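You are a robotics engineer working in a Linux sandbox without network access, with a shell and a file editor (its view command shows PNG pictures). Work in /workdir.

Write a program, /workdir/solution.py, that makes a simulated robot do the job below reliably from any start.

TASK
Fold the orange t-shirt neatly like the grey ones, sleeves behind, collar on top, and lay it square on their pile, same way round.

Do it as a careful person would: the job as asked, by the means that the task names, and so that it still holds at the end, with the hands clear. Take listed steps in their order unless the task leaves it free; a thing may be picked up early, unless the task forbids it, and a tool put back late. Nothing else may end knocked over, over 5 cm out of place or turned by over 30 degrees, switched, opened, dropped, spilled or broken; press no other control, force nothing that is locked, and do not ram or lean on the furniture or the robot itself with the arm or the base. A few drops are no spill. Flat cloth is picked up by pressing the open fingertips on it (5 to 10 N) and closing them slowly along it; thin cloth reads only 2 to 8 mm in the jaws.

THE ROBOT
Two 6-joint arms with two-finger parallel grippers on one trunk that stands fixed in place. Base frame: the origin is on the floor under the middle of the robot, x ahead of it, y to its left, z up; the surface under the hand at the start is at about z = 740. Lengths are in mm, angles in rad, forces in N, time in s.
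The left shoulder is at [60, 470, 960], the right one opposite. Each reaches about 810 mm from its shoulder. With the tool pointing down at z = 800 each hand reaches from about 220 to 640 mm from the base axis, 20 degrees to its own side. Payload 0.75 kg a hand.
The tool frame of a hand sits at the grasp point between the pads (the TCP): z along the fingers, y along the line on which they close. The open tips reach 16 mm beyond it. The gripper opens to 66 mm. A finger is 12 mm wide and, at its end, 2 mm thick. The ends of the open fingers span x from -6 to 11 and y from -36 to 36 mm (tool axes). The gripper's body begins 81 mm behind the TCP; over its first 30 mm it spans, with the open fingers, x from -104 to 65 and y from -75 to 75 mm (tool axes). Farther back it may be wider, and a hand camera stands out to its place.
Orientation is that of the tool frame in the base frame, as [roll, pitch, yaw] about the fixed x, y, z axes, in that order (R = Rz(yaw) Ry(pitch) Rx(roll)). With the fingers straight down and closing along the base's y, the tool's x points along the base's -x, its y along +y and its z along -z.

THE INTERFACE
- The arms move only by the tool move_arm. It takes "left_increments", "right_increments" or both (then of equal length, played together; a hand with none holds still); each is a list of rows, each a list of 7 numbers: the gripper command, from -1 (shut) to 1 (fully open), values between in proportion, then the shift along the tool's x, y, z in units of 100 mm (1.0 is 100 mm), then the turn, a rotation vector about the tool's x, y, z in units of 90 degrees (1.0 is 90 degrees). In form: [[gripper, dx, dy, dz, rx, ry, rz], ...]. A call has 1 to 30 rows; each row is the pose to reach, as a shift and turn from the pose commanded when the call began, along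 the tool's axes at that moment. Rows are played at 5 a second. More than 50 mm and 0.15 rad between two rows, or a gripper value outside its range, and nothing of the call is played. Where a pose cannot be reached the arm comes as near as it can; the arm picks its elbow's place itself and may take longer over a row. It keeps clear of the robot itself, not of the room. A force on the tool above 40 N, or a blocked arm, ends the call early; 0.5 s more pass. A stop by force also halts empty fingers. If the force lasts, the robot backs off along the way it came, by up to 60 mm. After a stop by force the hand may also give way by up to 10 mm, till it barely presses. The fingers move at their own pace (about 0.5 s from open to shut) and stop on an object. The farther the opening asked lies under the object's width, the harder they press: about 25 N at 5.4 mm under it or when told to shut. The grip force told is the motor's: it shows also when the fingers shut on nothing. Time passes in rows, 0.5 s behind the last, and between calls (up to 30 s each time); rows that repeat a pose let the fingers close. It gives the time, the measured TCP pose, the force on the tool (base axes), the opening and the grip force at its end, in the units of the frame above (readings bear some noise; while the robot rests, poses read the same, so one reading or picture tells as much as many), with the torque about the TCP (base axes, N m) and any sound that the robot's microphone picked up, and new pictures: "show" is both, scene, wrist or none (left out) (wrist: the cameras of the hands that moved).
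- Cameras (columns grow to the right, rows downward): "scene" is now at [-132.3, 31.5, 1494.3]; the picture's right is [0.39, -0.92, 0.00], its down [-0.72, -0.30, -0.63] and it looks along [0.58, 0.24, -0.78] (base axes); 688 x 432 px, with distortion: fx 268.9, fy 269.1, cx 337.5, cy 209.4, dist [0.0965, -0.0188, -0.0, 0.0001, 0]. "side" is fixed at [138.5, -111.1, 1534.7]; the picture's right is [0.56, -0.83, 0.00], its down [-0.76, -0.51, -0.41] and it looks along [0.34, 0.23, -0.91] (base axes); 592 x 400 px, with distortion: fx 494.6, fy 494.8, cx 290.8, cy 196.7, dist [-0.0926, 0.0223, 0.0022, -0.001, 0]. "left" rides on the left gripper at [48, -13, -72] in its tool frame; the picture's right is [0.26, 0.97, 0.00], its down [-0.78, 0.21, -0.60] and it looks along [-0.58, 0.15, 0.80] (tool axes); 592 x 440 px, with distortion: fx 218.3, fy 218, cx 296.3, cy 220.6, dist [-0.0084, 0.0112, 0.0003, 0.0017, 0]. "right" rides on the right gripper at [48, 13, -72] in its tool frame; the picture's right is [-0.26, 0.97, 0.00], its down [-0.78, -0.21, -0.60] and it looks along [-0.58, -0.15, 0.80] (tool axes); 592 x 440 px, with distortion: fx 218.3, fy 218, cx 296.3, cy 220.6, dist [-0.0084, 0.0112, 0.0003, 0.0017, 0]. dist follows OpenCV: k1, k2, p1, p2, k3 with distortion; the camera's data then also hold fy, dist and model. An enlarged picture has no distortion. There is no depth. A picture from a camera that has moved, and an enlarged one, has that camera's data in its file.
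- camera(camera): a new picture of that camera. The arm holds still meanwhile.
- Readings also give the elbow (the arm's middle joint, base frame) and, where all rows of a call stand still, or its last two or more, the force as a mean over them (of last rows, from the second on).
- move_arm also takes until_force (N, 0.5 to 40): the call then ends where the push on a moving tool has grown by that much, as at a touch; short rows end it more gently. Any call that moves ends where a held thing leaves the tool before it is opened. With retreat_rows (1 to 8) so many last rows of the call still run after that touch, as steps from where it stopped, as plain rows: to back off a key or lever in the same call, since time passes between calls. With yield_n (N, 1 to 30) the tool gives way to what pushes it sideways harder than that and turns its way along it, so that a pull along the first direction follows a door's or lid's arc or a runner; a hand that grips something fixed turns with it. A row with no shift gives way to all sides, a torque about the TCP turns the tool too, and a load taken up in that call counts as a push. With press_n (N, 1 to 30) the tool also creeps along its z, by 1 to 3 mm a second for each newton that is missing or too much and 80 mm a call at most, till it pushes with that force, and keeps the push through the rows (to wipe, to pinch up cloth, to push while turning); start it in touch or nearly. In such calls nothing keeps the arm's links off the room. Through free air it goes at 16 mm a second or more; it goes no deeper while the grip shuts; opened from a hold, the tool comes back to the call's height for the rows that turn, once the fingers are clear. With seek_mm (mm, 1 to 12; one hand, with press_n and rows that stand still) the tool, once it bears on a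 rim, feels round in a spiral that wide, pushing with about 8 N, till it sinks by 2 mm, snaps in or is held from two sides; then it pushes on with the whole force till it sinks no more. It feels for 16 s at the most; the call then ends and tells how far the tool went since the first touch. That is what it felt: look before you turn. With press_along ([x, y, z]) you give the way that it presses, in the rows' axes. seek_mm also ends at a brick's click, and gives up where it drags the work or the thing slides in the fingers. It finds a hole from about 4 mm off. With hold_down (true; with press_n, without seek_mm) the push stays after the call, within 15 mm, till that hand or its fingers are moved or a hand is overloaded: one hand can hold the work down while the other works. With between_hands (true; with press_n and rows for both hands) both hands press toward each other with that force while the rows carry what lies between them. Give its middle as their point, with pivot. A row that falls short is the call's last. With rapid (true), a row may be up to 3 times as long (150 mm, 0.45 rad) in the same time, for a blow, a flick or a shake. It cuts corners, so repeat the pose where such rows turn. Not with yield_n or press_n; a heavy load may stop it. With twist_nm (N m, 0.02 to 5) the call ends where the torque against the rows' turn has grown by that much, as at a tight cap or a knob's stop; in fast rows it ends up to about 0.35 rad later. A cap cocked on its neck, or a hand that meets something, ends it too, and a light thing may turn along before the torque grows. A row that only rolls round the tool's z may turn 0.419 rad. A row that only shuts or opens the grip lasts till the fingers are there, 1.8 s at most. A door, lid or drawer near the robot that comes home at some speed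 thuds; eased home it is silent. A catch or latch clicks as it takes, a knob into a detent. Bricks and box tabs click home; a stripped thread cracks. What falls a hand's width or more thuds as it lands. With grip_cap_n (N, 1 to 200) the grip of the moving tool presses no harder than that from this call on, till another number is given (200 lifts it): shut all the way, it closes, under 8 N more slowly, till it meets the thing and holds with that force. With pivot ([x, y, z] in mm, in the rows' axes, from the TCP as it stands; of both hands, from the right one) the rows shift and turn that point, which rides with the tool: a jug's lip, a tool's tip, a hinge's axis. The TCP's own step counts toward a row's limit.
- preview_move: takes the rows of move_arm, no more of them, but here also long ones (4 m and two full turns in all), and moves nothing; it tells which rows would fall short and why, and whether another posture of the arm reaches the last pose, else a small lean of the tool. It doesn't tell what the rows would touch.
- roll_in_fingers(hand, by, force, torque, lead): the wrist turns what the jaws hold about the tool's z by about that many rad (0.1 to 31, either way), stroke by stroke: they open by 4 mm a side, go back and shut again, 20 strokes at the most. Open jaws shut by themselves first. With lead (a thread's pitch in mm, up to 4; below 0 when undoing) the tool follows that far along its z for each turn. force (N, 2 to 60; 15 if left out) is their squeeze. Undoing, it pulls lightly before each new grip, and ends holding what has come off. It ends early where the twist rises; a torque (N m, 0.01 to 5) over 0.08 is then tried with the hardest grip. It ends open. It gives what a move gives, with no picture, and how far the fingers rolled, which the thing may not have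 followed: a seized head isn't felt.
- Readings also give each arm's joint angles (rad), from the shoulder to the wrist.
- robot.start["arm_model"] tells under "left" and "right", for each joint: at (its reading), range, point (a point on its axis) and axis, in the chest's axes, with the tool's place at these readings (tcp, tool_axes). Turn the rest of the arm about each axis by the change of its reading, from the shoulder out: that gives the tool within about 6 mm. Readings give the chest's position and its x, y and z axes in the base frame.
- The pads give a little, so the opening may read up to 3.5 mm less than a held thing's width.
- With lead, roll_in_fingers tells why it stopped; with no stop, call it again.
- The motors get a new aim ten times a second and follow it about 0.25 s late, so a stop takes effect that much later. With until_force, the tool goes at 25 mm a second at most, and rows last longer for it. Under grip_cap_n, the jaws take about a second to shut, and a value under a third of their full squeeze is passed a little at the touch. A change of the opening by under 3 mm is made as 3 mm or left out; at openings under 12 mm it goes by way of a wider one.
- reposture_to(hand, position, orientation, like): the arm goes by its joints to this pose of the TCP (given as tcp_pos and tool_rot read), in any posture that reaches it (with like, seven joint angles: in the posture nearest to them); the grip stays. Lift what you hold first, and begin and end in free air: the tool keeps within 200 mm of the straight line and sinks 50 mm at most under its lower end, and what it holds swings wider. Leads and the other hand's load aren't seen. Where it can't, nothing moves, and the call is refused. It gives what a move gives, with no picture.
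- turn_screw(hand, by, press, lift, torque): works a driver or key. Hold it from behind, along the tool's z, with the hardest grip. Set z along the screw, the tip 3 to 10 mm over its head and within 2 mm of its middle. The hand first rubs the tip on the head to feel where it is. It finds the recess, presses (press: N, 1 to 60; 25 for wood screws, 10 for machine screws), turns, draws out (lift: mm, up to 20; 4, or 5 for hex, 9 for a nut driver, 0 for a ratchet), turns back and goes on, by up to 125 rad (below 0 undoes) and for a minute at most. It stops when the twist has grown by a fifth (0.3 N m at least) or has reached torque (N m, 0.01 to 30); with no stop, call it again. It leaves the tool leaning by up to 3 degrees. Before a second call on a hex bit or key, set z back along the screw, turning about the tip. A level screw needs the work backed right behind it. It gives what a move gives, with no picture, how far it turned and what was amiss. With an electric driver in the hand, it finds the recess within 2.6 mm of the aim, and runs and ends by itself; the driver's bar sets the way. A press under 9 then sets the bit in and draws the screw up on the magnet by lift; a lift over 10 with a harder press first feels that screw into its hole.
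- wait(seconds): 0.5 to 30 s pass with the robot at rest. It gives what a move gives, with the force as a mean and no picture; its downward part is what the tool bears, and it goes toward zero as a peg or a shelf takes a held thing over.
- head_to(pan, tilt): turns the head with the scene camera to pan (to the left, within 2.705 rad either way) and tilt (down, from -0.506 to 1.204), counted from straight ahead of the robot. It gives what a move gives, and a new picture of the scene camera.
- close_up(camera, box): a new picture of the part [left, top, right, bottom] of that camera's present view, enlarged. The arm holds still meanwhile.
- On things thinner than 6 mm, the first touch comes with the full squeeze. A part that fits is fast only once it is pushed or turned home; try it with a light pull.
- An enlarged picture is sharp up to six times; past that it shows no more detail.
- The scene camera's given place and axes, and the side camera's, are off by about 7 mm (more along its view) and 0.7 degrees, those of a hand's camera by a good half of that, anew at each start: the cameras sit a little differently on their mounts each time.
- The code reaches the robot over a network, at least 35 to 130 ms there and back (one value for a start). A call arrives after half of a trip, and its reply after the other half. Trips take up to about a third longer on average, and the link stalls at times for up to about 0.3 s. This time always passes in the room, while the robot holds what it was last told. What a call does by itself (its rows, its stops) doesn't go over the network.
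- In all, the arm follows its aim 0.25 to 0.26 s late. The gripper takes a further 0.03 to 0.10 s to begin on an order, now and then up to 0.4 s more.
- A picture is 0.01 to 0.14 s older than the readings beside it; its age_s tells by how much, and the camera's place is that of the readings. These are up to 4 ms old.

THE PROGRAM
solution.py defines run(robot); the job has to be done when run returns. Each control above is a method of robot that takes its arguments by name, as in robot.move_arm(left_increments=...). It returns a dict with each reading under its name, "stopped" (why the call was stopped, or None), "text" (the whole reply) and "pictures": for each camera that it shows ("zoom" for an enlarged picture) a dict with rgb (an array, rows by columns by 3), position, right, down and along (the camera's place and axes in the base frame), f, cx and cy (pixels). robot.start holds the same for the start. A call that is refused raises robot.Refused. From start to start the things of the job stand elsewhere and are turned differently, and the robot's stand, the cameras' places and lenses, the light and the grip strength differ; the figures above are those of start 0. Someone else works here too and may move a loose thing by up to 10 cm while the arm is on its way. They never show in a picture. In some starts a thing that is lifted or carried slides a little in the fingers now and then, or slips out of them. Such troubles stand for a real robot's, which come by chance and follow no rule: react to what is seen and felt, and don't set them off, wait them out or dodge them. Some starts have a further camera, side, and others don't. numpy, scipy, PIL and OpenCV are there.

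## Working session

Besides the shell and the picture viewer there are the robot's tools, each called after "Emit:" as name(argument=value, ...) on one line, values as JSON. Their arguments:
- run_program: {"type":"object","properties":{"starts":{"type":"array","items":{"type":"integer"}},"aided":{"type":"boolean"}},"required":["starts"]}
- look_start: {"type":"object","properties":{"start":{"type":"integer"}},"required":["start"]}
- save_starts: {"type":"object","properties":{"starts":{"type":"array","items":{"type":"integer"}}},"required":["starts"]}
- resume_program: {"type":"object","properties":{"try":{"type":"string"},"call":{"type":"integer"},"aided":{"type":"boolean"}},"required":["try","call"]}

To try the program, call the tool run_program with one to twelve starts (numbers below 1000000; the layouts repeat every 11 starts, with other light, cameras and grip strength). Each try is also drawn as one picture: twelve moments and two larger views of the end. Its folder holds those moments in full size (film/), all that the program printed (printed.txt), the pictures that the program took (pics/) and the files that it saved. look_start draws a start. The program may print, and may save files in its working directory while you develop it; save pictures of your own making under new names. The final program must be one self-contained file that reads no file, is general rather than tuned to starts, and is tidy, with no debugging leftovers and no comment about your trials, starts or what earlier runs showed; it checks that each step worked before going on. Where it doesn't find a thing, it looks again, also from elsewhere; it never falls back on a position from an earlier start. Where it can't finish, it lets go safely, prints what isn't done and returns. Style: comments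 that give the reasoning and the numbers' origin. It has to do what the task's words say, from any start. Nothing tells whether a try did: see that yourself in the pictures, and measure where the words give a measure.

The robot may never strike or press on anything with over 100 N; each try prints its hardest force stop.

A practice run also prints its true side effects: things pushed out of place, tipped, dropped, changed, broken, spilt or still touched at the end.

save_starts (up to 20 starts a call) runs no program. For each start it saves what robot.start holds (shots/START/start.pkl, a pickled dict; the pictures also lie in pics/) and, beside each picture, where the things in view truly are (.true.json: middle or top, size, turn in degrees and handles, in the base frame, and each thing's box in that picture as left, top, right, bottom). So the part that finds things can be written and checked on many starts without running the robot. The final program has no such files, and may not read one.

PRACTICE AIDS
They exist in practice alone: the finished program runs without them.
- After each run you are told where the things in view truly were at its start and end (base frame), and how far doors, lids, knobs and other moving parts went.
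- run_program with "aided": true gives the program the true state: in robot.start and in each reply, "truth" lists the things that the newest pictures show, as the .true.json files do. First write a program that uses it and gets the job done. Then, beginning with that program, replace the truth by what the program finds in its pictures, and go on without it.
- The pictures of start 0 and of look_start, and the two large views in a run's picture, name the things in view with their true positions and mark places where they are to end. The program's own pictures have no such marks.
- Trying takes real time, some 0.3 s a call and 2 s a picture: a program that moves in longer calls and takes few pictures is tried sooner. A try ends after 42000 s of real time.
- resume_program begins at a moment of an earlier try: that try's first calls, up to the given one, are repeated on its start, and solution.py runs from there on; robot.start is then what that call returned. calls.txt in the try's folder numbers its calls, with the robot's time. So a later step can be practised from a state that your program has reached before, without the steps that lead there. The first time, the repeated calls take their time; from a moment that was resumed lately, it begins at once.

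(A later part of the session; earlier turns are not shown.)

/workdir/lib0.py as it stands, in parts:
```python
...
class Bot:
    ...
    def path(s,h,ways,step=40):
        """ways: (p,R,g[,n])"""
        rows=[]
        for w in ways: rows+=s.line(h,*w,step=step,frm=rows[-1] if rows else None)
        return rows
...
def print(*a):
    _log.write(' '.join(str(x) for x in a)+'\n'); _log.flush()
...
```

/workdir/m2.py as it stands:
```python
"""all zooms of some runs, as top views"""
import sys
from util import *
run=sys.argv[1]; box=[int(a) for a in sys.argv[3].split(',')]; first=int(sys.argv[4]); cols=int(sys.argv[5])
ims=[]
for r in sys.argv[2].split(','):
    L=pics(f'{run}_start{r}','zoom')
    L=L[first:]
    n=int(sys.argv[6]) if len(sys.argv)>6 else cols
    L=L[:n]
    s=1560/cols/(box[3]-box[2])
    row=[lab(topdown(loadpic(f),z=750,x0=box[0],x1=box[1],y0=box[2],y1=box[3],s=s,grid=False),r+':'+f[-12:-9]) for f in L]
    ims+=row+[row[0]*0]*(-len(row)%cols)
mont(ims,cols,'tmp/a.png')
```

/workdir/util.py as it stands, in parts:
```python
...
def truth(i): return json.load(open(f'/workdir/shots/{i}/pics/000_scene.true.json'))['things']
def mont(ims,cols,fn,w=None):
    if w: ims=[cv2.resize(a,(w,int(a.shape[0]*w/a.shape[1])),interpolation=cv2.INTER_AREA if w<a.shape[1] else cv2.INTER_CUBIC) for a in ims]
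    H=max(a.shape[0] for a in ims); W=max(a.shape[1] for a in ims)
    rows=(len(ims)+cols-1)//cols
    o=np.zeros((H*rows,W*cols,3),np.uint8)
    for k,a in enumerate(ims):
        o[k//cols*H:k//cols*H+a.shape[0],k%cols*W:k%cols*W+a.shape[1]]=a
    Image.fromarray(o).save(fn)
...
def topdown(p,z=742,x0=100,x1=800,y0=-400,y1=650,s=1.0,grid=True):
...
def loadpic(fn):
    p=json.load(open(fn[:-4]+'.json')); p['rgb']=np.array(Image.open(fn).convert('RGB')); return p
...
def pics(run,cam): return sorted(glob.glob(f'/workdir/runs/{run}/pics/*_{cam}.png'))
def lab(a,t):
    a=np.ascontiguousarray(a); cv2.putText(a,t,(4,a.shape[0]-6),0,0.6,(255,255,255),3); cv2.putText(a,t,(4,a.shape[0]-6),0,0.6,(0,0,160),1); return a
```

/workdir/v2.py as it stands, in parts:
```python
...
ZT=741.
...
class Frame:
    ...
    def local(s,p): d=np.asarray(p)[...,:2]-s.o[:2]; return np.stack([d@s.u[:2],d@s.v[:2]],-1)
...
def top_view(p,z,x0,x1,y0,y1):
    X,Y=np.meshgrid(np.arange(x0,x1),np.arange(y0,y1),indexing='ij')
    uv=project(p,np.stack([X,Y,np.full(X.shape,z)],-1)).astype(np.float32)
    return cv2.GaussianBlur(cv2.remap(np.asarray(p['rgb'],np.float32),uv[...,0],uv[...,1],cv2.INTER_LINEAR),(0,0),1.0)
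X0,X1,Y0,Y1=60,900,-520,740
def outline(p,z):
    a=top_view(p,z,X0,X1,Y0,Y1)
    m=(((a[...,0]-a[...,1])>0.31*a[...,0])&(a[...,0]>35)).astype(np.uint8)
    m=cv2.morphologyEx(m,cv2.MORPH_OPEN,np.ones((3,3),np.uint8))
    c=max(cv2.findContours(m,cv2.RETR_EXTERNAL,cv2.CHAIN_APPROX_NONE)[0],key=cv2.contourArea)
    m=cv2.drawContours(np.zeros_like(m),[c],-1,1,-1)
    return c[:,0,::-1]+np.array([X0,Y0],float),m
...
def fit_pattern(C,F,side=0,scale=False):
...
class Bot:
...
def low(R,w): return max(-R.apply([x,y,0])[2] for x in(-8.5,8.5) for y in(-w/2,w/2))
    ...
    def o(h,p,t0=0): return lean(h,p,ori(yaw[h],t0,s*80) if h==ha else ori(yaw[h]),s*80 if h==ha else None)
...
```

View /workdir/tmp/a.png

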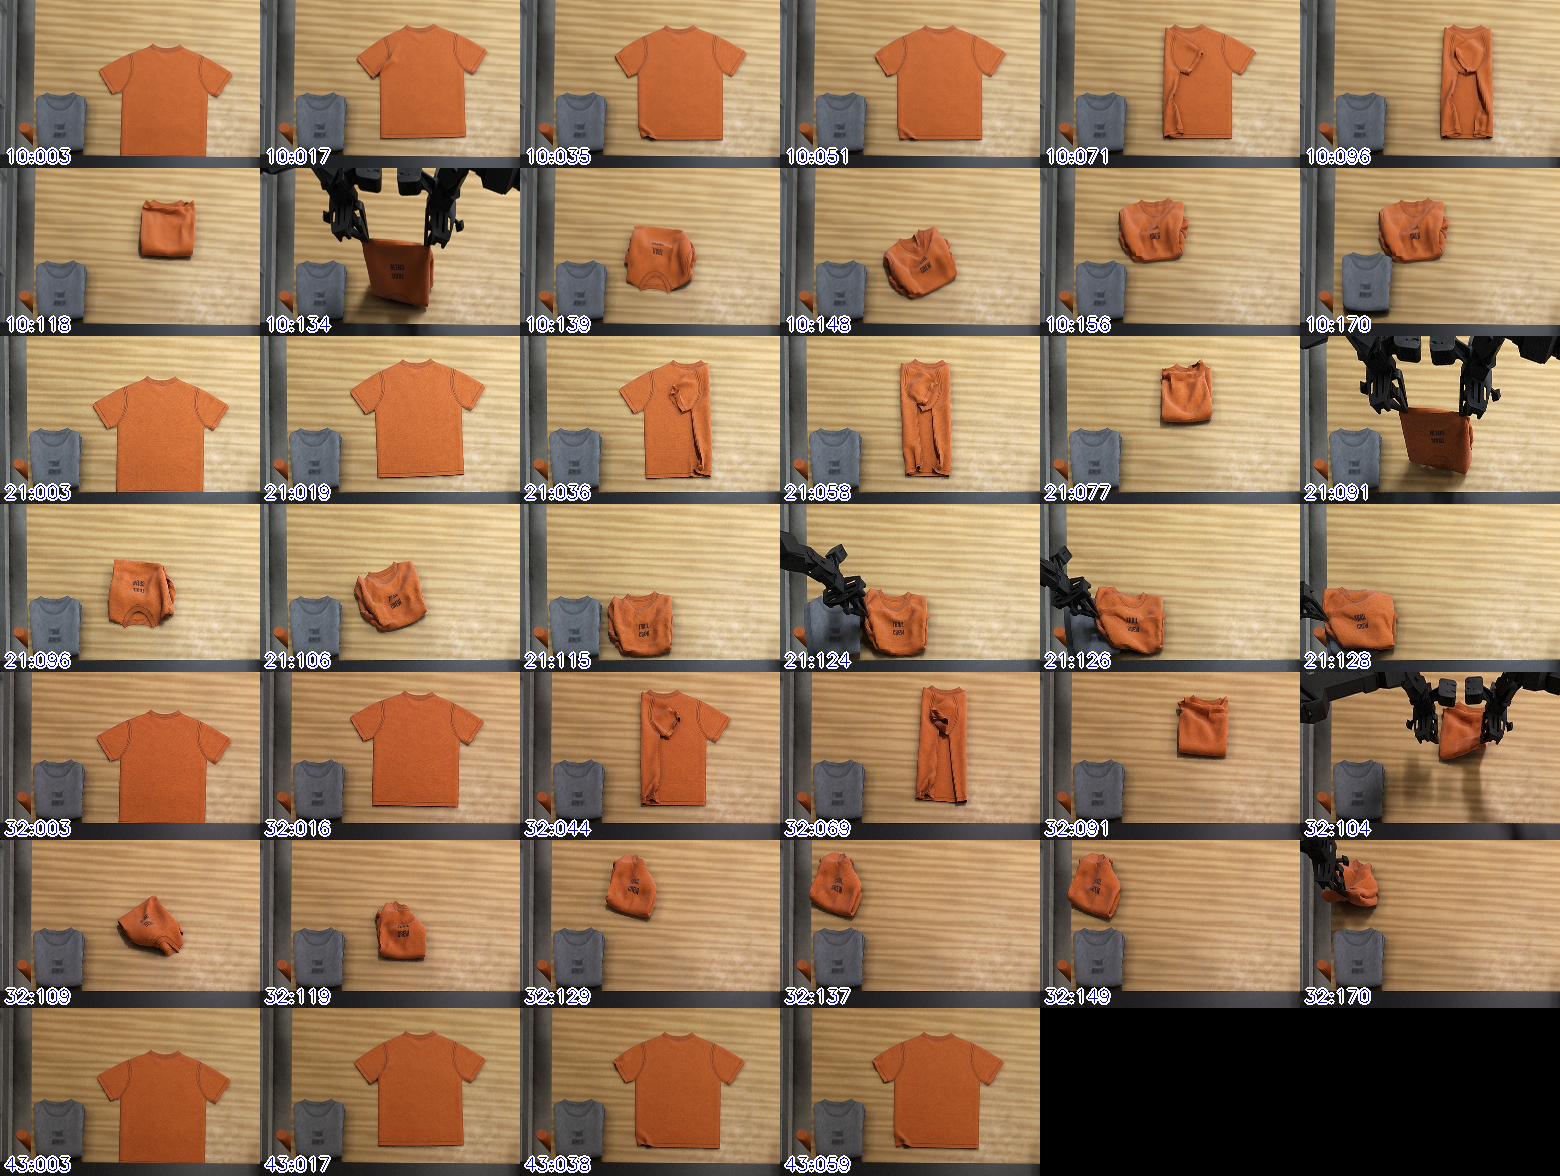

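```bash
cd /workdir; grep -H "left the tool" runs/00[5-8]*/log.txt | cut -c1-260 | head -20; echo; grep -B12 -m1 "left the tool" runs/008_start0/log.txt | cut -c1-170; echo; grep -B12 -m1 "left the tool" runs/008_start32/log.txt | cut -c1-170; ls runs/008_start0; head -30 runs/008_start0/printed.txt | cut -c1-250
```

```text
runs/005_start1/log.txt:drag     t=49.8 rt=711 r p=[269.  168.9 755.2] e=[  1.  -15.3   2.2] er=[-4.2  0.4 -0.3] F=[-2.6, -8.8, 0.8] w=0.0 ff=24.3 st=stopped in row 5 (left hand): the held thing left the tool; the commanded pose is now the measured one
runs/005_start1/log.txt:drag     t=49.8 rt=711 l p=[584.4 254.5 745.3] e=[ -3.4 -13.   -7.7] er=[ 0.7  1.3 -0.2] F=[4.4, -2.4, -0.6] w=0.0 ff=4.1 st=stopped in row 5 (left hand): the held thing left the tool; the commanded pose is now the measured one
runs/008_start0/log.txt:hang     t=107.9 l p=[455.5 130.3 821.5] e=[ 129.5  -20.4 -155.4] er=0.8 F=[ 0.9 -0.2  0.2] w=4.2 ff=24.4 st=stopped in row 5 (right hand): the held thing left the tool; the commanded pose is now the measured one
runs/008_start0/log.txt:hang     t=107.9 r p=[448.7 -29.4 815.4] e=[ 127.1  -24.3 -161.5] er=1.2 F=[-2.5 -2.2 -0.5] w=0.0 ff=20.2 st=stopped in row 5 (right hand): the held thing left the tool; the commanded pose is now the measured one
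runs/008_start32/log.txt:hang     t=115.0 l p=[464.1  79.  817.9] e=[ 126.2  -79.3 -162.9] er=1.0 F=[-2.2  1.2 -0.9] w=0.0 ff=17.8 st=stopped in row 5 (left hand): the held thing left the tool; the commanded pose is now the measured one
runs/008_start32/log.txt:hang     t=115.0 r p=[465.4 -75.5 817.3] e=[ 125.8  -85.7 -163.5] er=1.4 F=[-4.2 -3.2 -0.6] w=1.5 ff=22.9 st=stopped in row 5 (left hand): the held thing left the tool; the commanded pose is now the measured one

level    t=99.8 r p=[460.9 -25.  771.3] e=[-3.8 -2.5 -2.9] er=0.6 F=[-6.5 -4.8  2.2] w=48.0 ff=0.0
press    t=101.3 l p=[466.7 117.4 747.1] e=[-0.1  0.4  2.2] er=0.3 F=[-3.1  1.9  5.2] w=47.8 ff=0.1
press    t=101.3 r p=[464.1 -22.7 749.1] e=[-0.6 -0.1  4.2] er=0.4 F=[-6.4 -6.   7.6] w=47.8 ff=0.1
trim     t=102.5 l p=[466.8 117.2 746.7] e=[-0.   0.2  3.7] er=0.3 F=[-3.2  2.6  6.1] w=47.8 ff=0.1
   offset [-1. -1.  0.] 0.997 9508 [32. 61.]
   err left [-2.  -1.2 -0. ]
   offset [-6. 11.  0.] 0.992 10368 [31. 65.]
   err right [-2.6  0.  -0. ]
close    t=104.6 l p=[484.8 113.7 746.2] e=[-4.1 -3.6  0.2] er=0.6 F=[-6.8  2.7  3.6] w=4.2 ff=24.4
close    t=104.6 r p=[480.8 -17.6 749.2] e=[-5.9  4.7  1.3] er=0.3 F=[-7.2 -5.   4.9] w=4.0 ff=3.3
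lift     t=106.1 l p=[485.6 116.5 748.2] e=[-6.2 -1.  -8.8] er=1.1 F=[-0.7  0.2  0.3] w=4.2 ff=24.8
lift     t=106.1 r p=[486.  -22.9 754.7] e=[-3.3 -0.6 -2.3] er=0.6 F=[-8.4 -6.8  2. ] w=0.0 ff=20.1
hang     t=107.9 l p=[455.5 130.3 821.5] e=[ 129.5  -20.4 -155.4] er=0.8 F=[ 0.9 -0.2  0.2] w=4.2 ff=24.4 st=stopped in row 5 (right hand): the held thing left the tool; 

level    t=107.8 l p=[475.8  70.1 763.3] e=[ -1.4   3.7 -10.9] er=1.3 F=[ 7.  -4.3 -1.2] w=49.0 ff=0.0
level    t=107.8 r p=[472.2 -84.  771.4] e=[-3.5 -3.1 -2.8] er=0.2 F=[-7.  -5.8  2. ] w=48.0 ff=0.1
press    t=109.3 l p=[479.2  66.8 751.4] e=[1.9 0.3 6.5] er=0.4 F=[-3.7  3.3  8.3] w=48.9 ff=0.1
press    t=109.3 r p=[475.4 -81.3 749.8] e=[-0.3 -0.3  4.9] er=0.4 F=[-6.  -4.7  8.2] w=47.9 ff=0.0
   offset [ 8. 30.  0.] 0.978 9305 [32. 64.]
   err left [-4.9 -0.3 -0. ]
   offset [16. 17.  0.] 0.993 9984 [31. 63.]
   err right [ 1.3 -1.7 -0. ]
close    t=111.5 l p=[496.5  61.4 752. ] e=[-2.7 -4.1  4. ] er=0.8 F=[-7.4  3.8  8.1] w=4.3 ff=3.8
close    t=111.5 r p=[492.5 -76.3 750.3] e=[-5.2  5.5  2.4] er=0.4 F=[-6.6 -3.7  5.9] w=1.6 ff=23.4
lift     t=113.1 l p=[500.9  65.2 754.4] e=[-3.3 -0.6 -2.6] er=0.5 F=[-4.   2.5  2.4] w=0.0 ff=18.2
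lift     t=113.1 r p=[493.5 -79.6 751.9] e=[-6.9  2.7 -5.1] er=0.7 F=[-6.3 -3.7  1.8] w=1.5 ff=22.9
hang     t=115.0 l p=[464.1  79.  817.9] e=[ 126.2  -79.3 -162.9] er=1.0 F=[-2.2  1.2 -0.9] w=0.0 ff=17.8 st=stopped in row 5 (left hand): the held thing left the tool; t
calls.txt
film
film.png
log.txt
pics
printed.txt
solution.py
```

```bash
cd /workdir; for s in 0 1 2 4 9 54 65 76; do echo $s $(grep -c MISSED runs/008_start$s/log.txt) $(grep -h "^shirt\|^box" runs/008_start$s/log.txt | sed 's/\([0-9]\.[0-9][0-9]\)[0-9]*/\1/g' | tr '\n' '|'); done; python3 m2.py 008 0,1,2,4,9,54,65,76 170,800,-380,600 1 8 8
```

```text
0 3 shirt F(203,51,-2.3) 0.98 0.86|shirt F(278,46,0.9) 0.99|shirt F(275,-46,2.3) 0.92|box F(278,39,0.3) 429.39 191.14|box F(466,42,0.7) 216.91 202.52|box F(535,63,134.4) 183.88 173.81|box F(367,78,25.8) 205.02 181.51|box F(488,219,2.6) 188.83 191.50|box F(509,223,3.7) 194.75 194.02|box F(508,220,4.1) 196.42 192.23|box F(509,219,4.7) 195.76 191.79|box F(510,216,5.8) 196.45 189.57|
1 3 shirt F(196,35,6.2) 0.99 0.83|shirt F(276,44,-1.8) 0.87|shirt F(272,30,-0.6) 0.91|shirt F(270,27,-1.1) 0.93|
2 3 shirt F(199,-42,3.5) 0.98 0.87|shirt F(276,-41,-0.2) 0.98|shirt F(283,47,1.2) 0.98|shirt F(273,40,2.1) 0.82|shirt F(281,36,1.0) 0.67|
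4 3 shirt F(171,41,1.3) 0.98 0.79|shirt F(283,38,1.0) 0.65|shirt F(266,34,-0.4) 0.60|shirt F(267,32,-0.1) 0.61|
9 3 shirt F(259,75,3.1) 0.99 1.0|shirt F(283,91,-2.6) 0.92|shirt F(285,-38,-0.9) 0.98|box F(274,43,1.4) 429.72 190.92|box F(469,45,2.4) 213.45 201.00|box F(466,38,4.3) 214.60 201.78|box F(469,40,2.9) 213.64 198.67|
54 0 shirt F(188,3,-1.4) 0.97 0.79|shirt F(275,0,1.0) 0.85|shirt F(276,-44,1.1) 0.86|box F(268,30,5.8) 413.04 190.92|box F(465,42,9.5) 211.76 198.32|box F(590,65,181.8) 238.94 236.88|box F(315,83,12.2) 225.74 232.87|box F(232,137,0.6) 226.25 229.87|
65 0 shirt F(226,-21,-2.2) 1.00 0.91|shirt F(270,-31,1.1) 0.95|shirt F(282,40,-0.0) 0.99|box F(273,-22,-5.6) 432.42 174.50|box F(475,-38,-6.0) 220.00 177.90|box F(592,78,180.1) 238.95 197.48|box F(350,11,8.9) 224.19 196.92|box F(490,127,3.8) 228.22 194.48|box F(499,372,-0.3) 228.22 196.35|
76 4 shirt F(207,-31,-0.9) 0.99 0.79|shirt F(280,-29,-0.2) 0.85|shirt F(274,-22,-0.5) 0.92|shirt F(277,38,-1.1) 1.0|box F(278,-35,0.6) 432.47 194.77|box F(474,-32,0.0) 220.00 200.01|box F(591,35,174.0) 236.68 246.81|box F(357,55,13.5) 215.67 252.59|box F(450,171,4.2) 221.02 252.58|box F(449,166,6.8) 219.86 252.05|box F(476,131,21.5) 205.16 221.28|box F(495,142,12.8) 202.95 217.35|
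```

View /workdir/tmp/a.png

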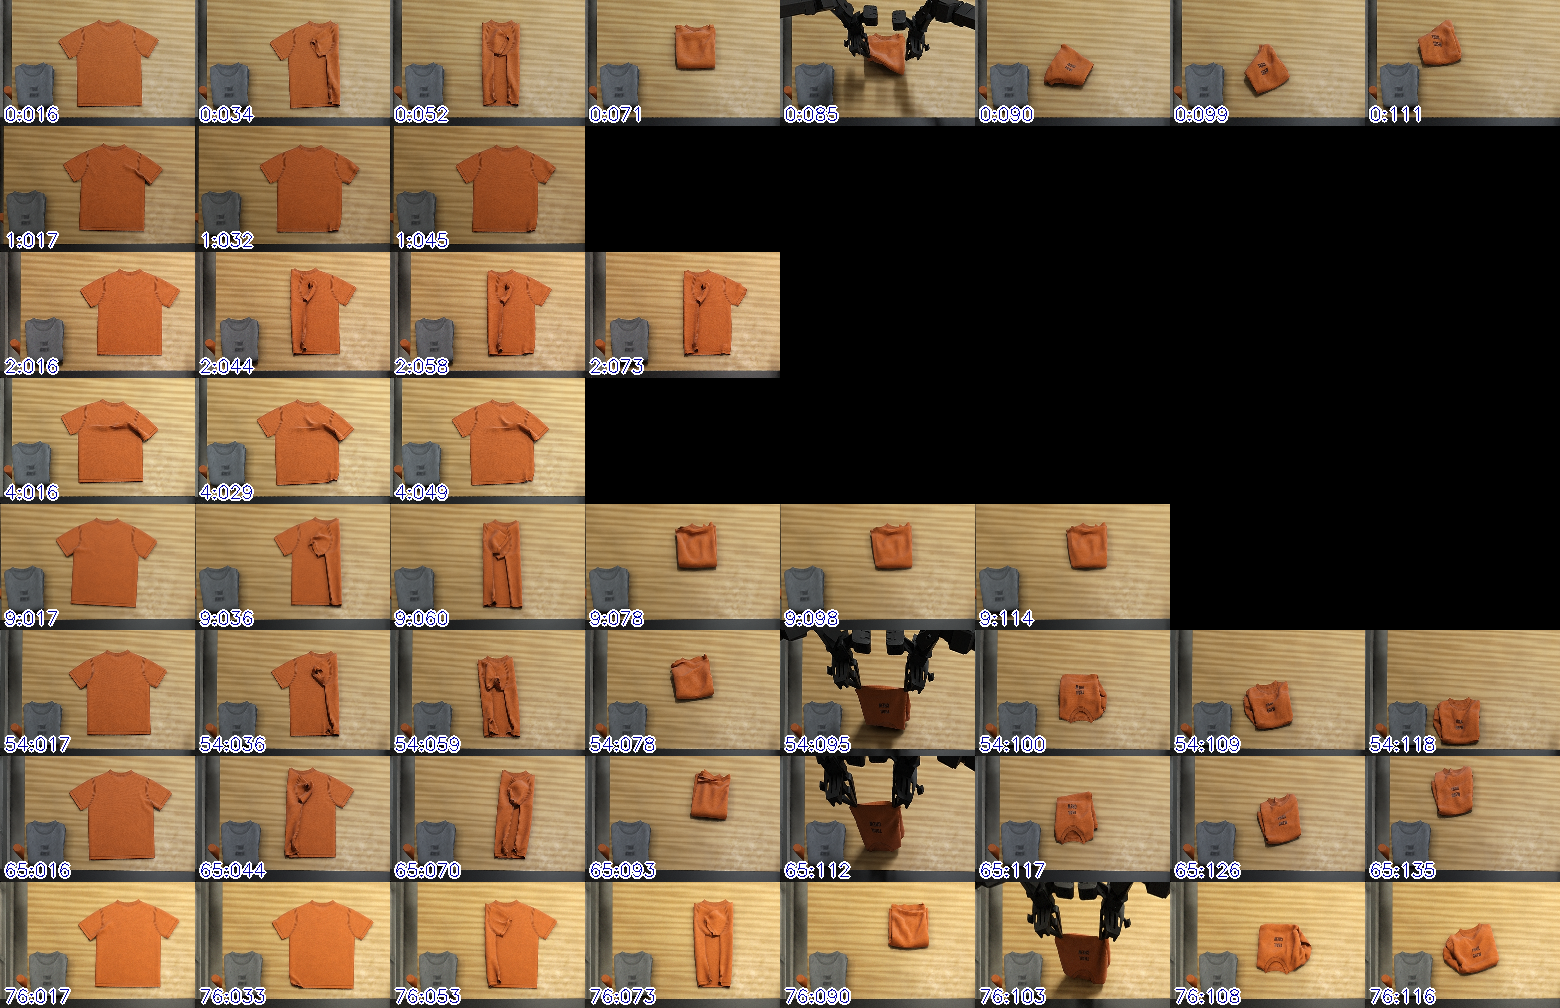

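```bash
cd /workdir; cat > t5.py <<'EOF'
import sys,os
os.chdir('/workdir/tmp'); sys.path.insert(0,'/workdir')
from util import loadpic,pics,truth,mont,lab
import glob, numpy as np, cv2
from v2 import Frame,top_view,outline,fit_pattern,X0,X1,Y0,Y1,ZT
def find_pile(p):
    def grey(z):
        a=top_view(p,z,X0,X1,Y0,Y1); warm=(a[...,0]-a[...,2])/np.maximum(a[...,0],10)
        lit=a[...,0]>5
        return (warm<0.45*np.percentile(warm[lit][::50],45))&lit,warm
    g,warm=grey(ZT+20); g=g.astype(np.float32)*2-1
    k=np.full((229+30,189+30),-3.,np.float32); k[:229,30:]=1
    sc=cv2.matchTemplate(g,k,cv2.TM_CCORR)/np.abs(k).sum(); sc[:120-X0]=-1
    i,j=np.unravel_index(np.argmax(sc),sc.shape)
    far,right=i+229,j+30
    gf=grey(ZT+34)[0]; gr=grey(ZT+6)[0]
    ys=np.arange(right+25,right+150); xs=np.arange(far-170,far-45)
    fe=far-50+gf[far-50:far+35,ys].sum(0); re=right+40-gr[xs,right-35:right+40].sum(1)
    a=np.polyfit(ys,fe,1); b=np.polyfit(xs,re,1)
    th=np.degrees(np.arctan((b[0]-a[0])/2))
    F=Frame(fe.mean()+X0,ys.mean()+Y0,th)
    c=F(-114.5,F.local(np.array([xs.mean()+X0,re.mean()+Y0]))[1]+94.5)
    return Frame(c[0],c[1],th),sc[i,j],np.degrees([-a[0],b[0]]),g,np.percentile(warm[::7,::7],[45]),np.median(warm[i+50:i+200,j+60:j+180])
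ims=[]
for d in sorted(glob.glob('/workdir/runs/008_*')):
    r=d.split('/')[-1]; s=int(r.split('start')[1]); p=loadpic(pics(r,'zoom')[0])
    C,m=outline(p,ZT+3); F,k,q=fit_pattern(C,Frame(C[:,0].max()-451,(C[:,1].min()+C[:,1].max())/2,0),scale=True)
    p['position']=np.array(p['position'])+(np.array(p['position'])-F(230*k,0))*(1/k-1)
    C,m=outline(p,ZT+3); F,_,q=fit_pattern(C,F)
    T=truth(s); oc=np.array(T[0]['own_corners']); hem=(oc[0]+oc[1])/2; nk=np.array(T[0]['neck']); tth=np.degrees(np.arctan2(*(nk-hem)[1::-1]))
    P,sc,sl,g,w,wg=find_pile(p); top,low=T[1],T[2]
    rel=F.local(P.o); relT=Frame(hem[0],hem[1],tth).local(np.array(top['centre']))
    print(s,P,round(float(sc),2),sl,'rel err',rel-relT,round(P.th-F.th-(top['yaw']+90-tth),1),'abs',P.o[:2]-top['centre'][:2],'low',np.array(low['centre'][:2])-top['centre'][:2],top['yaw'],low['yaw'],w*100,round(float(wg),2))
    ims.append(np.dstack([(g[::-1,::-1]>0).astype(np.uint8)*255]*3))
mont(ims,4,'/workdir/tmp/a.png',380)
EOF
python3 t5.py
```

```text
0 F(715,647,5.4) 0.93 [11.6 -0.8] rel err [345.1 241.2] 2.4 abs [346.  233.1] low [11.  5.] -87.0 -90.0 [30.8] 0.02
1 F(336,474,-1.3) 0.88 [ 2.2 -4.7] rel err [-13.4  18. ] -4.7 abs [-28.4  13.2] low [11.  6.] -87.0 -90.0 [42.6] -0.02
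10 F(737,578,5.2) 0.89 [11.4 -1. ] rel err [403.4 220.4] 4.7 abs [401.7 202.9] low [10.  4.] -89.0 -91.0 [28.2] 0.0
2 F(727,602,4.8) 0.9 [ 9.6 -0.1] rel err [395.6 209. ] 2.5 abs [365.3 243.7] low [11.  5.] -88.0 -90.0 [37.3] 0.11
21 F(723,604,5.9) 0.93 [11.6  0.3] rel err [383.8 228.2] 4.8 abs [387.6 229.4] low [10.  4.] -89.0 -91.0 [27.6] -0.0
32 F(729,585,5.1) 0.92 [10.7 -0.4] rel err [379.1 218.7] 4.2 abs [393.7 209.7] low [10.  4.] -89.0 -91.0 [26.8] 0.09
4 F(718,647,5.4) 0.93 [11.6 -0.8] rel err [366.7 202. ] 2.2 abs [345.2 218.2] low [11.  6.] -87.0 -90.0 [35.5] 0.05
43 F(317,391,-2.8) 0.87 [ 0.1 -5.7] rel err [-14.8  16. ] -3.5 abs [-18.   15.9] low [10.  4.] -89.0 -91.0 [37.9] 0.01
54 F(736,602,5.4) 0.9 [11.5 -0.7] rel err [414.8 226.1] 4.6 abs [401.  226.5] low [10.  4.] -89.0 -91.0 [35.6] 0.05
65 F(723,573,5.5) 0.93 [11.6 -0.6] rel err [355.2 228.1] 5.6 abs [387.7 198.4] low [10.  4.] -89.0 -91.0 [9.4] 0.03
76 F(717,638,3.2) 0.88 [11.4 -5. ] rel err [380.7 292. ] 2.0 abs [382.2 263.2] low [10.  4.] -89.0 -91.0 [29.7] 0.15
9 F(346,480,0.5) 0.89 [ 3.7 -2.7] rel err [-14.9  15. ] -4.1 abs [-15.3  19.8] low [13.  6.] -86.0 -89.0 [37.2] -0.08
```

```bash
cd /workdir; python3 - <<'EOF'
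import re
s=open('t5.py').read()
s=s.replace("return (warm<0.45*np.percentile(warm[lit][::50],45))&lit,warm","return (warm<0.55*np.percentile(warm[340:740,300:700],20))|~lit,warm")
s=s.replace("np.percentile(warm[::7,::7],[45])","np.percentile(warm[340:740,300:700],[20])")
s=s.replace("sc[:120-X0]=-1","sc[:120-X0]=-1; sc[400:]=-1")
s=s.replace("ims.append(np.dstack([(g[::-1,::-1]>0).astype(np.uint8)*255]*3))","a=top_view(p,ZT+20,X0,X1,Y0,Y1); e=cv2.morphologyEx((g>0).astype(np.uint8),cv2.MORPH_GRADIENT,np.ones((2,2),np.uint8)); a[e>0]=(0,255,0); ims.append(a[100:520,720:1140][::-1,::-1].astype(np.uint8))")
open('t5.py','w').write(s)
EOF
python3 t5.py
```

```text
0 F(345,435,-1.3) 0.91 [ 2.1 -4.6] rel err [-16.   15.1] -4.3 abs [-23.6  21.4] low [11.  5.] -87.0 -90.0 [36.5] -0.12
1 F(336,474,-1.3) 0.89 [ 2.2 -4.7] rel err [-13.   17.5] -4.7 abs [-27.9  12.7] low [11.  6.] -87.0 -90.0 [45.5] -0.02
10 F(314,385,-3.1) 0.89 [ 0.  -6.2] rel err [-13.6  15.6] -3.6 abs [-20.8   9.9] low [10.  4.] -89.0 -91.0 [38.4] -0.15
2 F(332,385,-1.0) 0.89 [ 1.8 -3.9] rel err [-12.5  16.4] -3.3 abs [-30.3  26.7] low [11.  5.] -88.0 -90.0 [44.3] -0.01
21 F(315,400,-2.2) 0.91 [ 0.9 -5.4] rel err [-20.   16.6] -3.3 abs [-19.8  24.9] low [10.  4.] -89.0 -91.0 [36.2] -0.17
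32 F(330,388,-2.7) 0.89 [ 0.4 -5.8] rel err [-15.3  14.2] -3.7 abs [-4.8 13.3] low [10.  4.] -89.0 -91.0 [44.5] -0.06
4 F(343,453,-1.1) 0.9 [ 2.2 -4.5] rel err [-13.3  16.4] -4.3 abs [-30.4  23.8] low [11.  6.] -87.0 -90.0 [39.6] -0.1
43 F(318,390,-2.7) 0.88 [ 0.2 -5.6] rel err [-13.9  15.3] -3.5 abs [-17.1  15.2] low [10.  4.] -89.0 -91.0 [47.1] 0.01
54 F(306,402,-3.0) 0.9 [ 0.  -6.1] rel err [-10.5  16.9] -3.8 abs [-29.1  27.4] low [10.  4.] -89.0 -91.0 [42.2] -0.09
65 F(338,376,-3.0) 0.91 [-0.1 -6. ] rel err [-21.9  16. ] -3.0 abs [2.7 0.9] low [10.  4.] -89.0 -91.0 [41.4] -0.12
76 F(313,368,-2.1) 0.86 [ 1.1 -5.3] rel err [-18.9  15. ] -3.3 abs [-21.8  -7.4] low [10.  4.] -89.0 -91.0 [46.7] 0.05
9 F(346,480,0.5) 0.9 [ 3.6 -2.7] rel err [-14.3  14.6] -4.1 abs [-14.7  19.5] low [13.  6.] -86.0 -89.0 [40.2] -0.08
```

View /workdir/tmp/a.png

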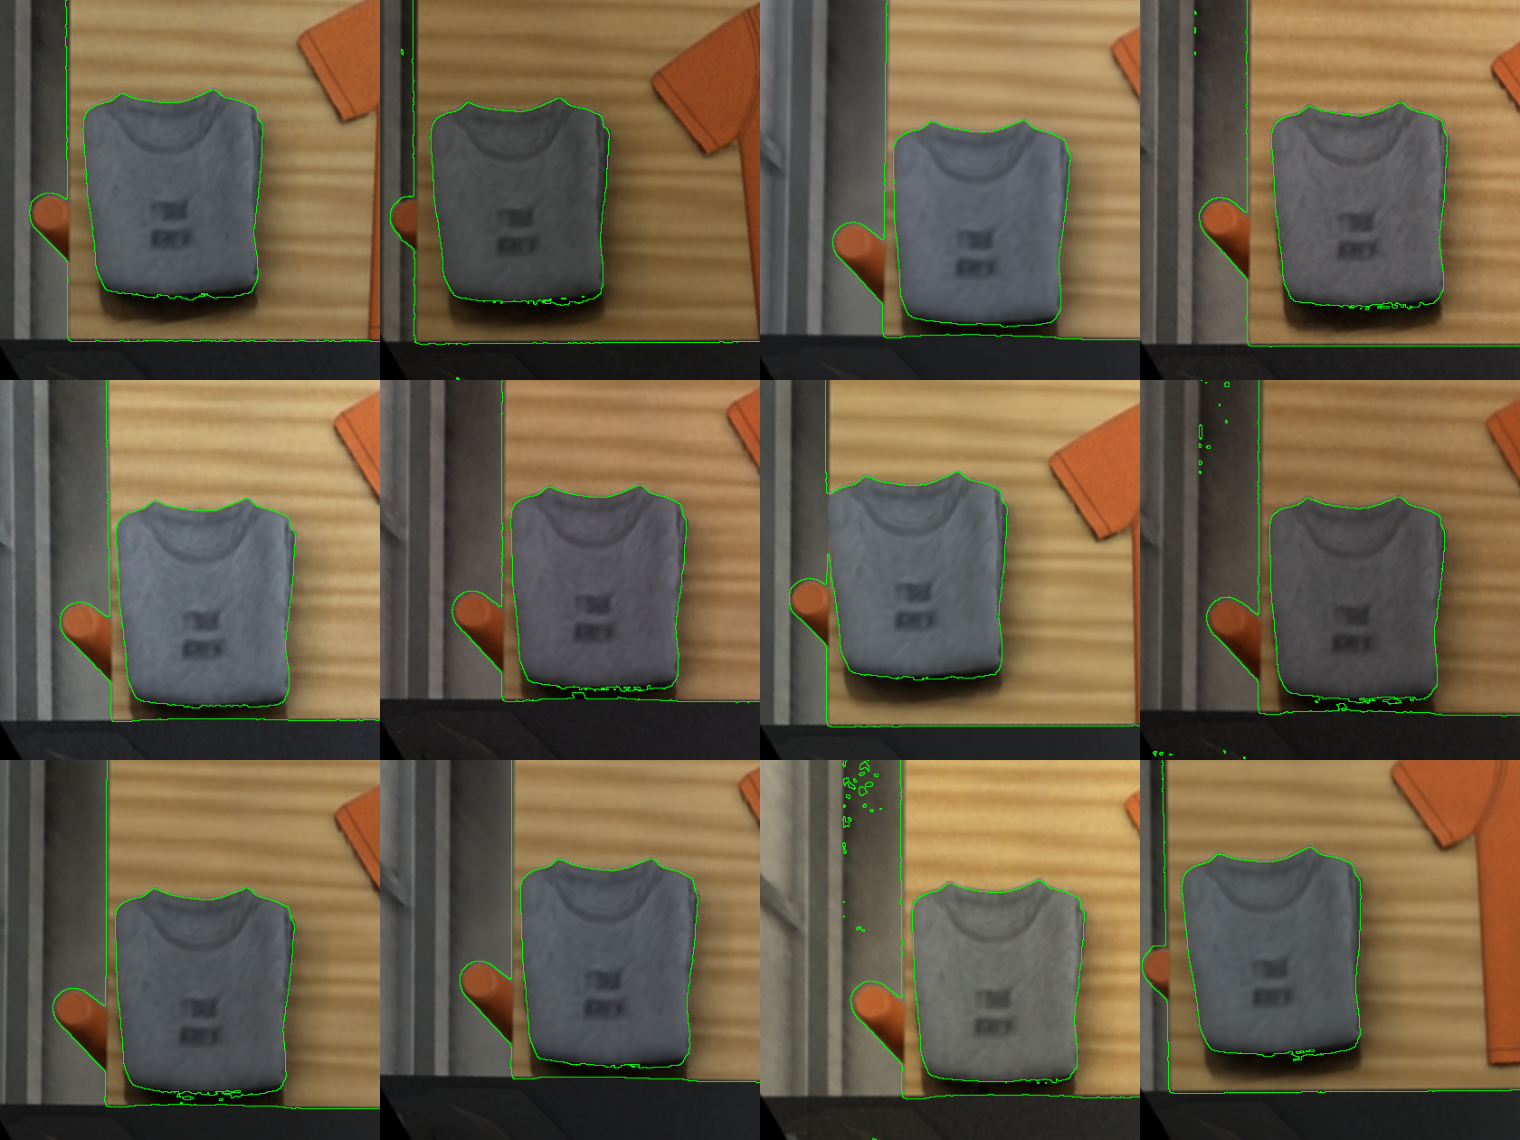

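```bash
cd /workdir; python3 - <<'EOF'
s=open('t5.py').read()
a=s.index("    gf=grey(ZT+34)"); b=s.index("ims=[]")
s=s[:a]+'''    gf=grey(ZT+36)[0]
    ys=np.arange(right+25,right+165); fe=far-55+gf[far-55:far+35,ys].sum(0)
    C=np.stack([fe+X0,ys+Y0],1).astype(float)
    th=np.degrees(np.arctan(-np.polyfit(ys,fe,1)[0]))
    best=None
    for dy in (-15,0,15):
        F=Frame(*Frame(C[:,0].mean(),C[:,1].mean()+dy,th)(-440,0)[:2],th)
        F,_,q=fit_pattern(C,F); e=TREE.query(F.local(C))[0].mean()
        if best is None or e<best[0]: best=e,F
    e,F=best
    c=F(451-114.5,0)
    return Frame(c[0],c[1],F.th),sc[i,j],np.array([e,th]),g,np.percentile(warm[340:740,300:700],[20]),np.median(warm[i+50:i+200,j+60:j+180])
'''+s[b:]
s=s.replace("X0,X1,Y0,Y1,ZT","X0,X1,Y0,Y1,ZT,TREE",1)
open('t5.py','w').write(s)
EOF
python3 t5.py
```

```text
0 F(355,424,1.3) 0.91 [1.4 2.1] rel err [-6.1  4.3] -1.7 abs [-14.2  10.1] low [11.  5.] -87.0 -90.0 [36.5] -0.12
1 F(346,460,1.4) 0.89 [1.6 2.8] rel err [-5.   3.3] -2.0 abs [-18.4  -0.5] low [11.  6.] -87.0 -90.0 [45.5] -0.02
10 F(323,370,0.2) 0.89 [1.5 0.6] rel err [-4.1  1.3] -0.3 abs [-11.8  -4.7] low [10.  4.] -89.0 -91.0 [38.4] -0.15
2 F(341,372,1.3) 0.89 [1.5 2.3] rel err [-3.8  3.3] -0.9 abs [-20.8  14.2] low [11.  5.] -88.0 -90.0 [44.3] -0.01
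21 F(324,387,1.1) 0.91 [1.4 1.2] rel err [-10.5   3.6] -0.0 abs [-10.6  11.8] low [10.  4.] -89.0 -91.0 [36.2] -0.17
32 F(340,369,1.7) 0.89 [1.5 1.1] rel err [-5.4 -5.3] 0.7 abs [ 4.7 -6.3] low [10.  4.] -89.0 -91.0 [44.5] -0.06
4 F(352,442,1.3) 0.9 [1.5 2.4] rel err [-4.1  5.1] -1.9 abs [-20.9  12.7] low [11.  6.] -87.0 -90.0 [39.6] -0.1
43 F(327,373,0.8) 0.88 [1.5 0.8] rel err [-4.1 -1.8] 0.1 abs [-7.7 -2.2] low [10.  4.] -89.0 -91.0 [47.1] 0.01
54 F(315,393,-0.9) 0.9 [1.4 0.4] rel err [-1.1  7.4] -1.6 abs [-20.   17.7] low [10.  4.] -89.0 -91.0 [42.2] -0.09
65 F(347,367,-1.2) 0.91 [1.5 0.4] rel err [-12.4   7.4] -1.1 abs [11.9 -8. ] low [10.  4.] -89.0 -91.0 [41.4] -0.12
76 F(323,346,2.3) 0.86 [1.5 1.9] rel err [-8.8 -6.1] 1.1 abs [-12.  -28.5] low [10.  4.] -89.0 -91.0 [46.7] 0.05
9 F(356,468,2.7) 0.9 [1.5 3.9] rel err [-5.2  2.6] -1.9 abs [-4.9  8. ] low [13.  6.] -86.0 -89.0 [40.2] -0.08
```

```bash
cd /workdir; grep -h -A3 RESYNC runs/008_*/log.txt | cut -c1-330 | head -24; sed -n 1,12p runs/008_start65/calls.txt | cut -c1-220; grep -n "^half\|def halfA" -A28 exp.py | head -60
```

```text
RESYNC left t: 107.9
left_tcp_pos: [455.6, 133.8, 837.3]
left_tool_rot: [-3.131, 0.375, 1.581]
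left_wrist_force: [0.9, -0.2, 0.2]
--
RESYNC right t: 107.9
left_tcp_pos: [455.6, 133.8, 837.3]
left_tool_rot: [-3.131, 0.375, 1.581]
left_wrist_force: [0.9, -0.2, 0.2]
--
RESYNC left t: 199.6
left_tcp_pos: [457.9, 296.4, 795.9]
left_tool_rot: [-3.006, 0.005, -2.263]
left_wrist_force: [2.5, -0.7, 4.5]
--
RESYNC left t: 215.7
left_tcp_pos: [453.9, 301.9, 794.1]
left_tool_rot: [-3.027, -0.003, -2.26]
left_wrist_force: [-3.2, 0.9, 10.3]
--
RESYNC left t: 232.4
left_tcp_pos: [439.9, 253.2, 794.8]
left_tool_rot: [-3.025, 0.005, -2.014]
left_wrist_force: [-3.3, 1.3, 8.1]
1 1.4 s head_to
2 3.6 s move_arm
3 3.7 s close_up
4 7.5 s move_arm
5 7.6 s camera
6 7.7 s camera
7 8.5 s move_arm
8 10.1 s move_arm
9 10.2 s camera
10 10.3 s camera
11 12.5 s move_arm
12 13.9 s move_arm
90:def halfA(b,t,V):
91-    q,(W,th),L=quad(t); print('strip',q[:,:2].ravel(),L,th)
92-    w=50; spec={}; M={}; yaws={}
93-    for h,s in SGN.items():
94-        c=q[2] if s>0 else q[3]; yaw=th-s*V['yA']; out=unit(yaw+s*90); P=c-unit(th+s*42)*36
95-        M[h]=((P-W(0,0))@unit(th),(P-W(0,0))@unit(th+90)); yaws[h]=yaw
96-        tl=need(h,P+out*(w/2+1),yaw); print(h,'tilt',tl)
97-        spec[h]=(P,out,ori(yaw,tl),w)
98-    pinch(b,spec)
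99-    b.paths('lift',**{h:[(W(*M[h],22),None,None,2)] for h in M})
100-    for h in M: b.sync(h,0.5)
101-    N=16; ways={h:[] for h in M}
102-    for k in range(1,N+1):
103-        a=np.pi*k/N
104-        for h,s in SGN.items():
105-            u0=M[h][0]; u1=L-u0+V['uA']
106-            p=W(u0+(u1-u0)*(1-np.cos(a))/2,M[h][1],22+(V['zH']-22)*k/N+V['HH']*(u0-u1)/2*np.sin(a))
107-            Re=ori(yaws[h],35,th-s*40); R0=spec[h][2]
108-            R=Rot.from_rotvec((Re*R0.inv()).as_rotvec()*k/N)*R0
109-            ways[h].append((p,R,None))
110-    b.paths('arc1',step=40,**{h:v[:9] for h,v in ways.items()}); b.snap('side')
111-    b.paths('arc2',step=40,kw=dict(show='wrist'),**{h:v[9:] for h,v in ways.items()})
112-    ways={}
113-    for h,s in SGN.items():
114-        p,R=b.cmd[h]; ax=R.apply([0,0,-1.]); e=p+Z(2)+unit(th+s*120)*10
115-        ways[h]=[(p+Z(1),R,G(22),2),(e,R,None,2),(e+Z(40)+ax*20,R,None,2),(e+Z(110)+ax*40,R,None)]
116-    b.paths('rel',**ways)
117-def zoom(b):
118-    f=b.r.start['pictures']['scene']['f']/284
```

```bash
cd /workdir; python3 - <<'EOF'
from util import *
ims=[]
for r,n in (('0','052'),('9','060'),('10','096'),('21','058'),('32','069'),('54','059'),('65','070'),('76','073')):
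    p=loadpic(f'runs/008_start{r}/pics/{n}_zoom.png'); print(p['rgb'].shape,p['f'])
    ims.append(lab(topdown(p,z=748,x0=250,x1=760,y0=-170,y1=170,s=1.12,grid=False),r))
mont(ims,4,'tmp/a.png')
EOF
```

```text
(433, 688, 3) 563.9
(433, 688, 3) 564.7
(433, 688, 3) 564.3
(433, 688, 3) 564.2
(433, 688, 3) 563.5
(433, 688, 3) 564.6
(433, 688, 3) 564.1
(433, 688, 3) 562.7
```

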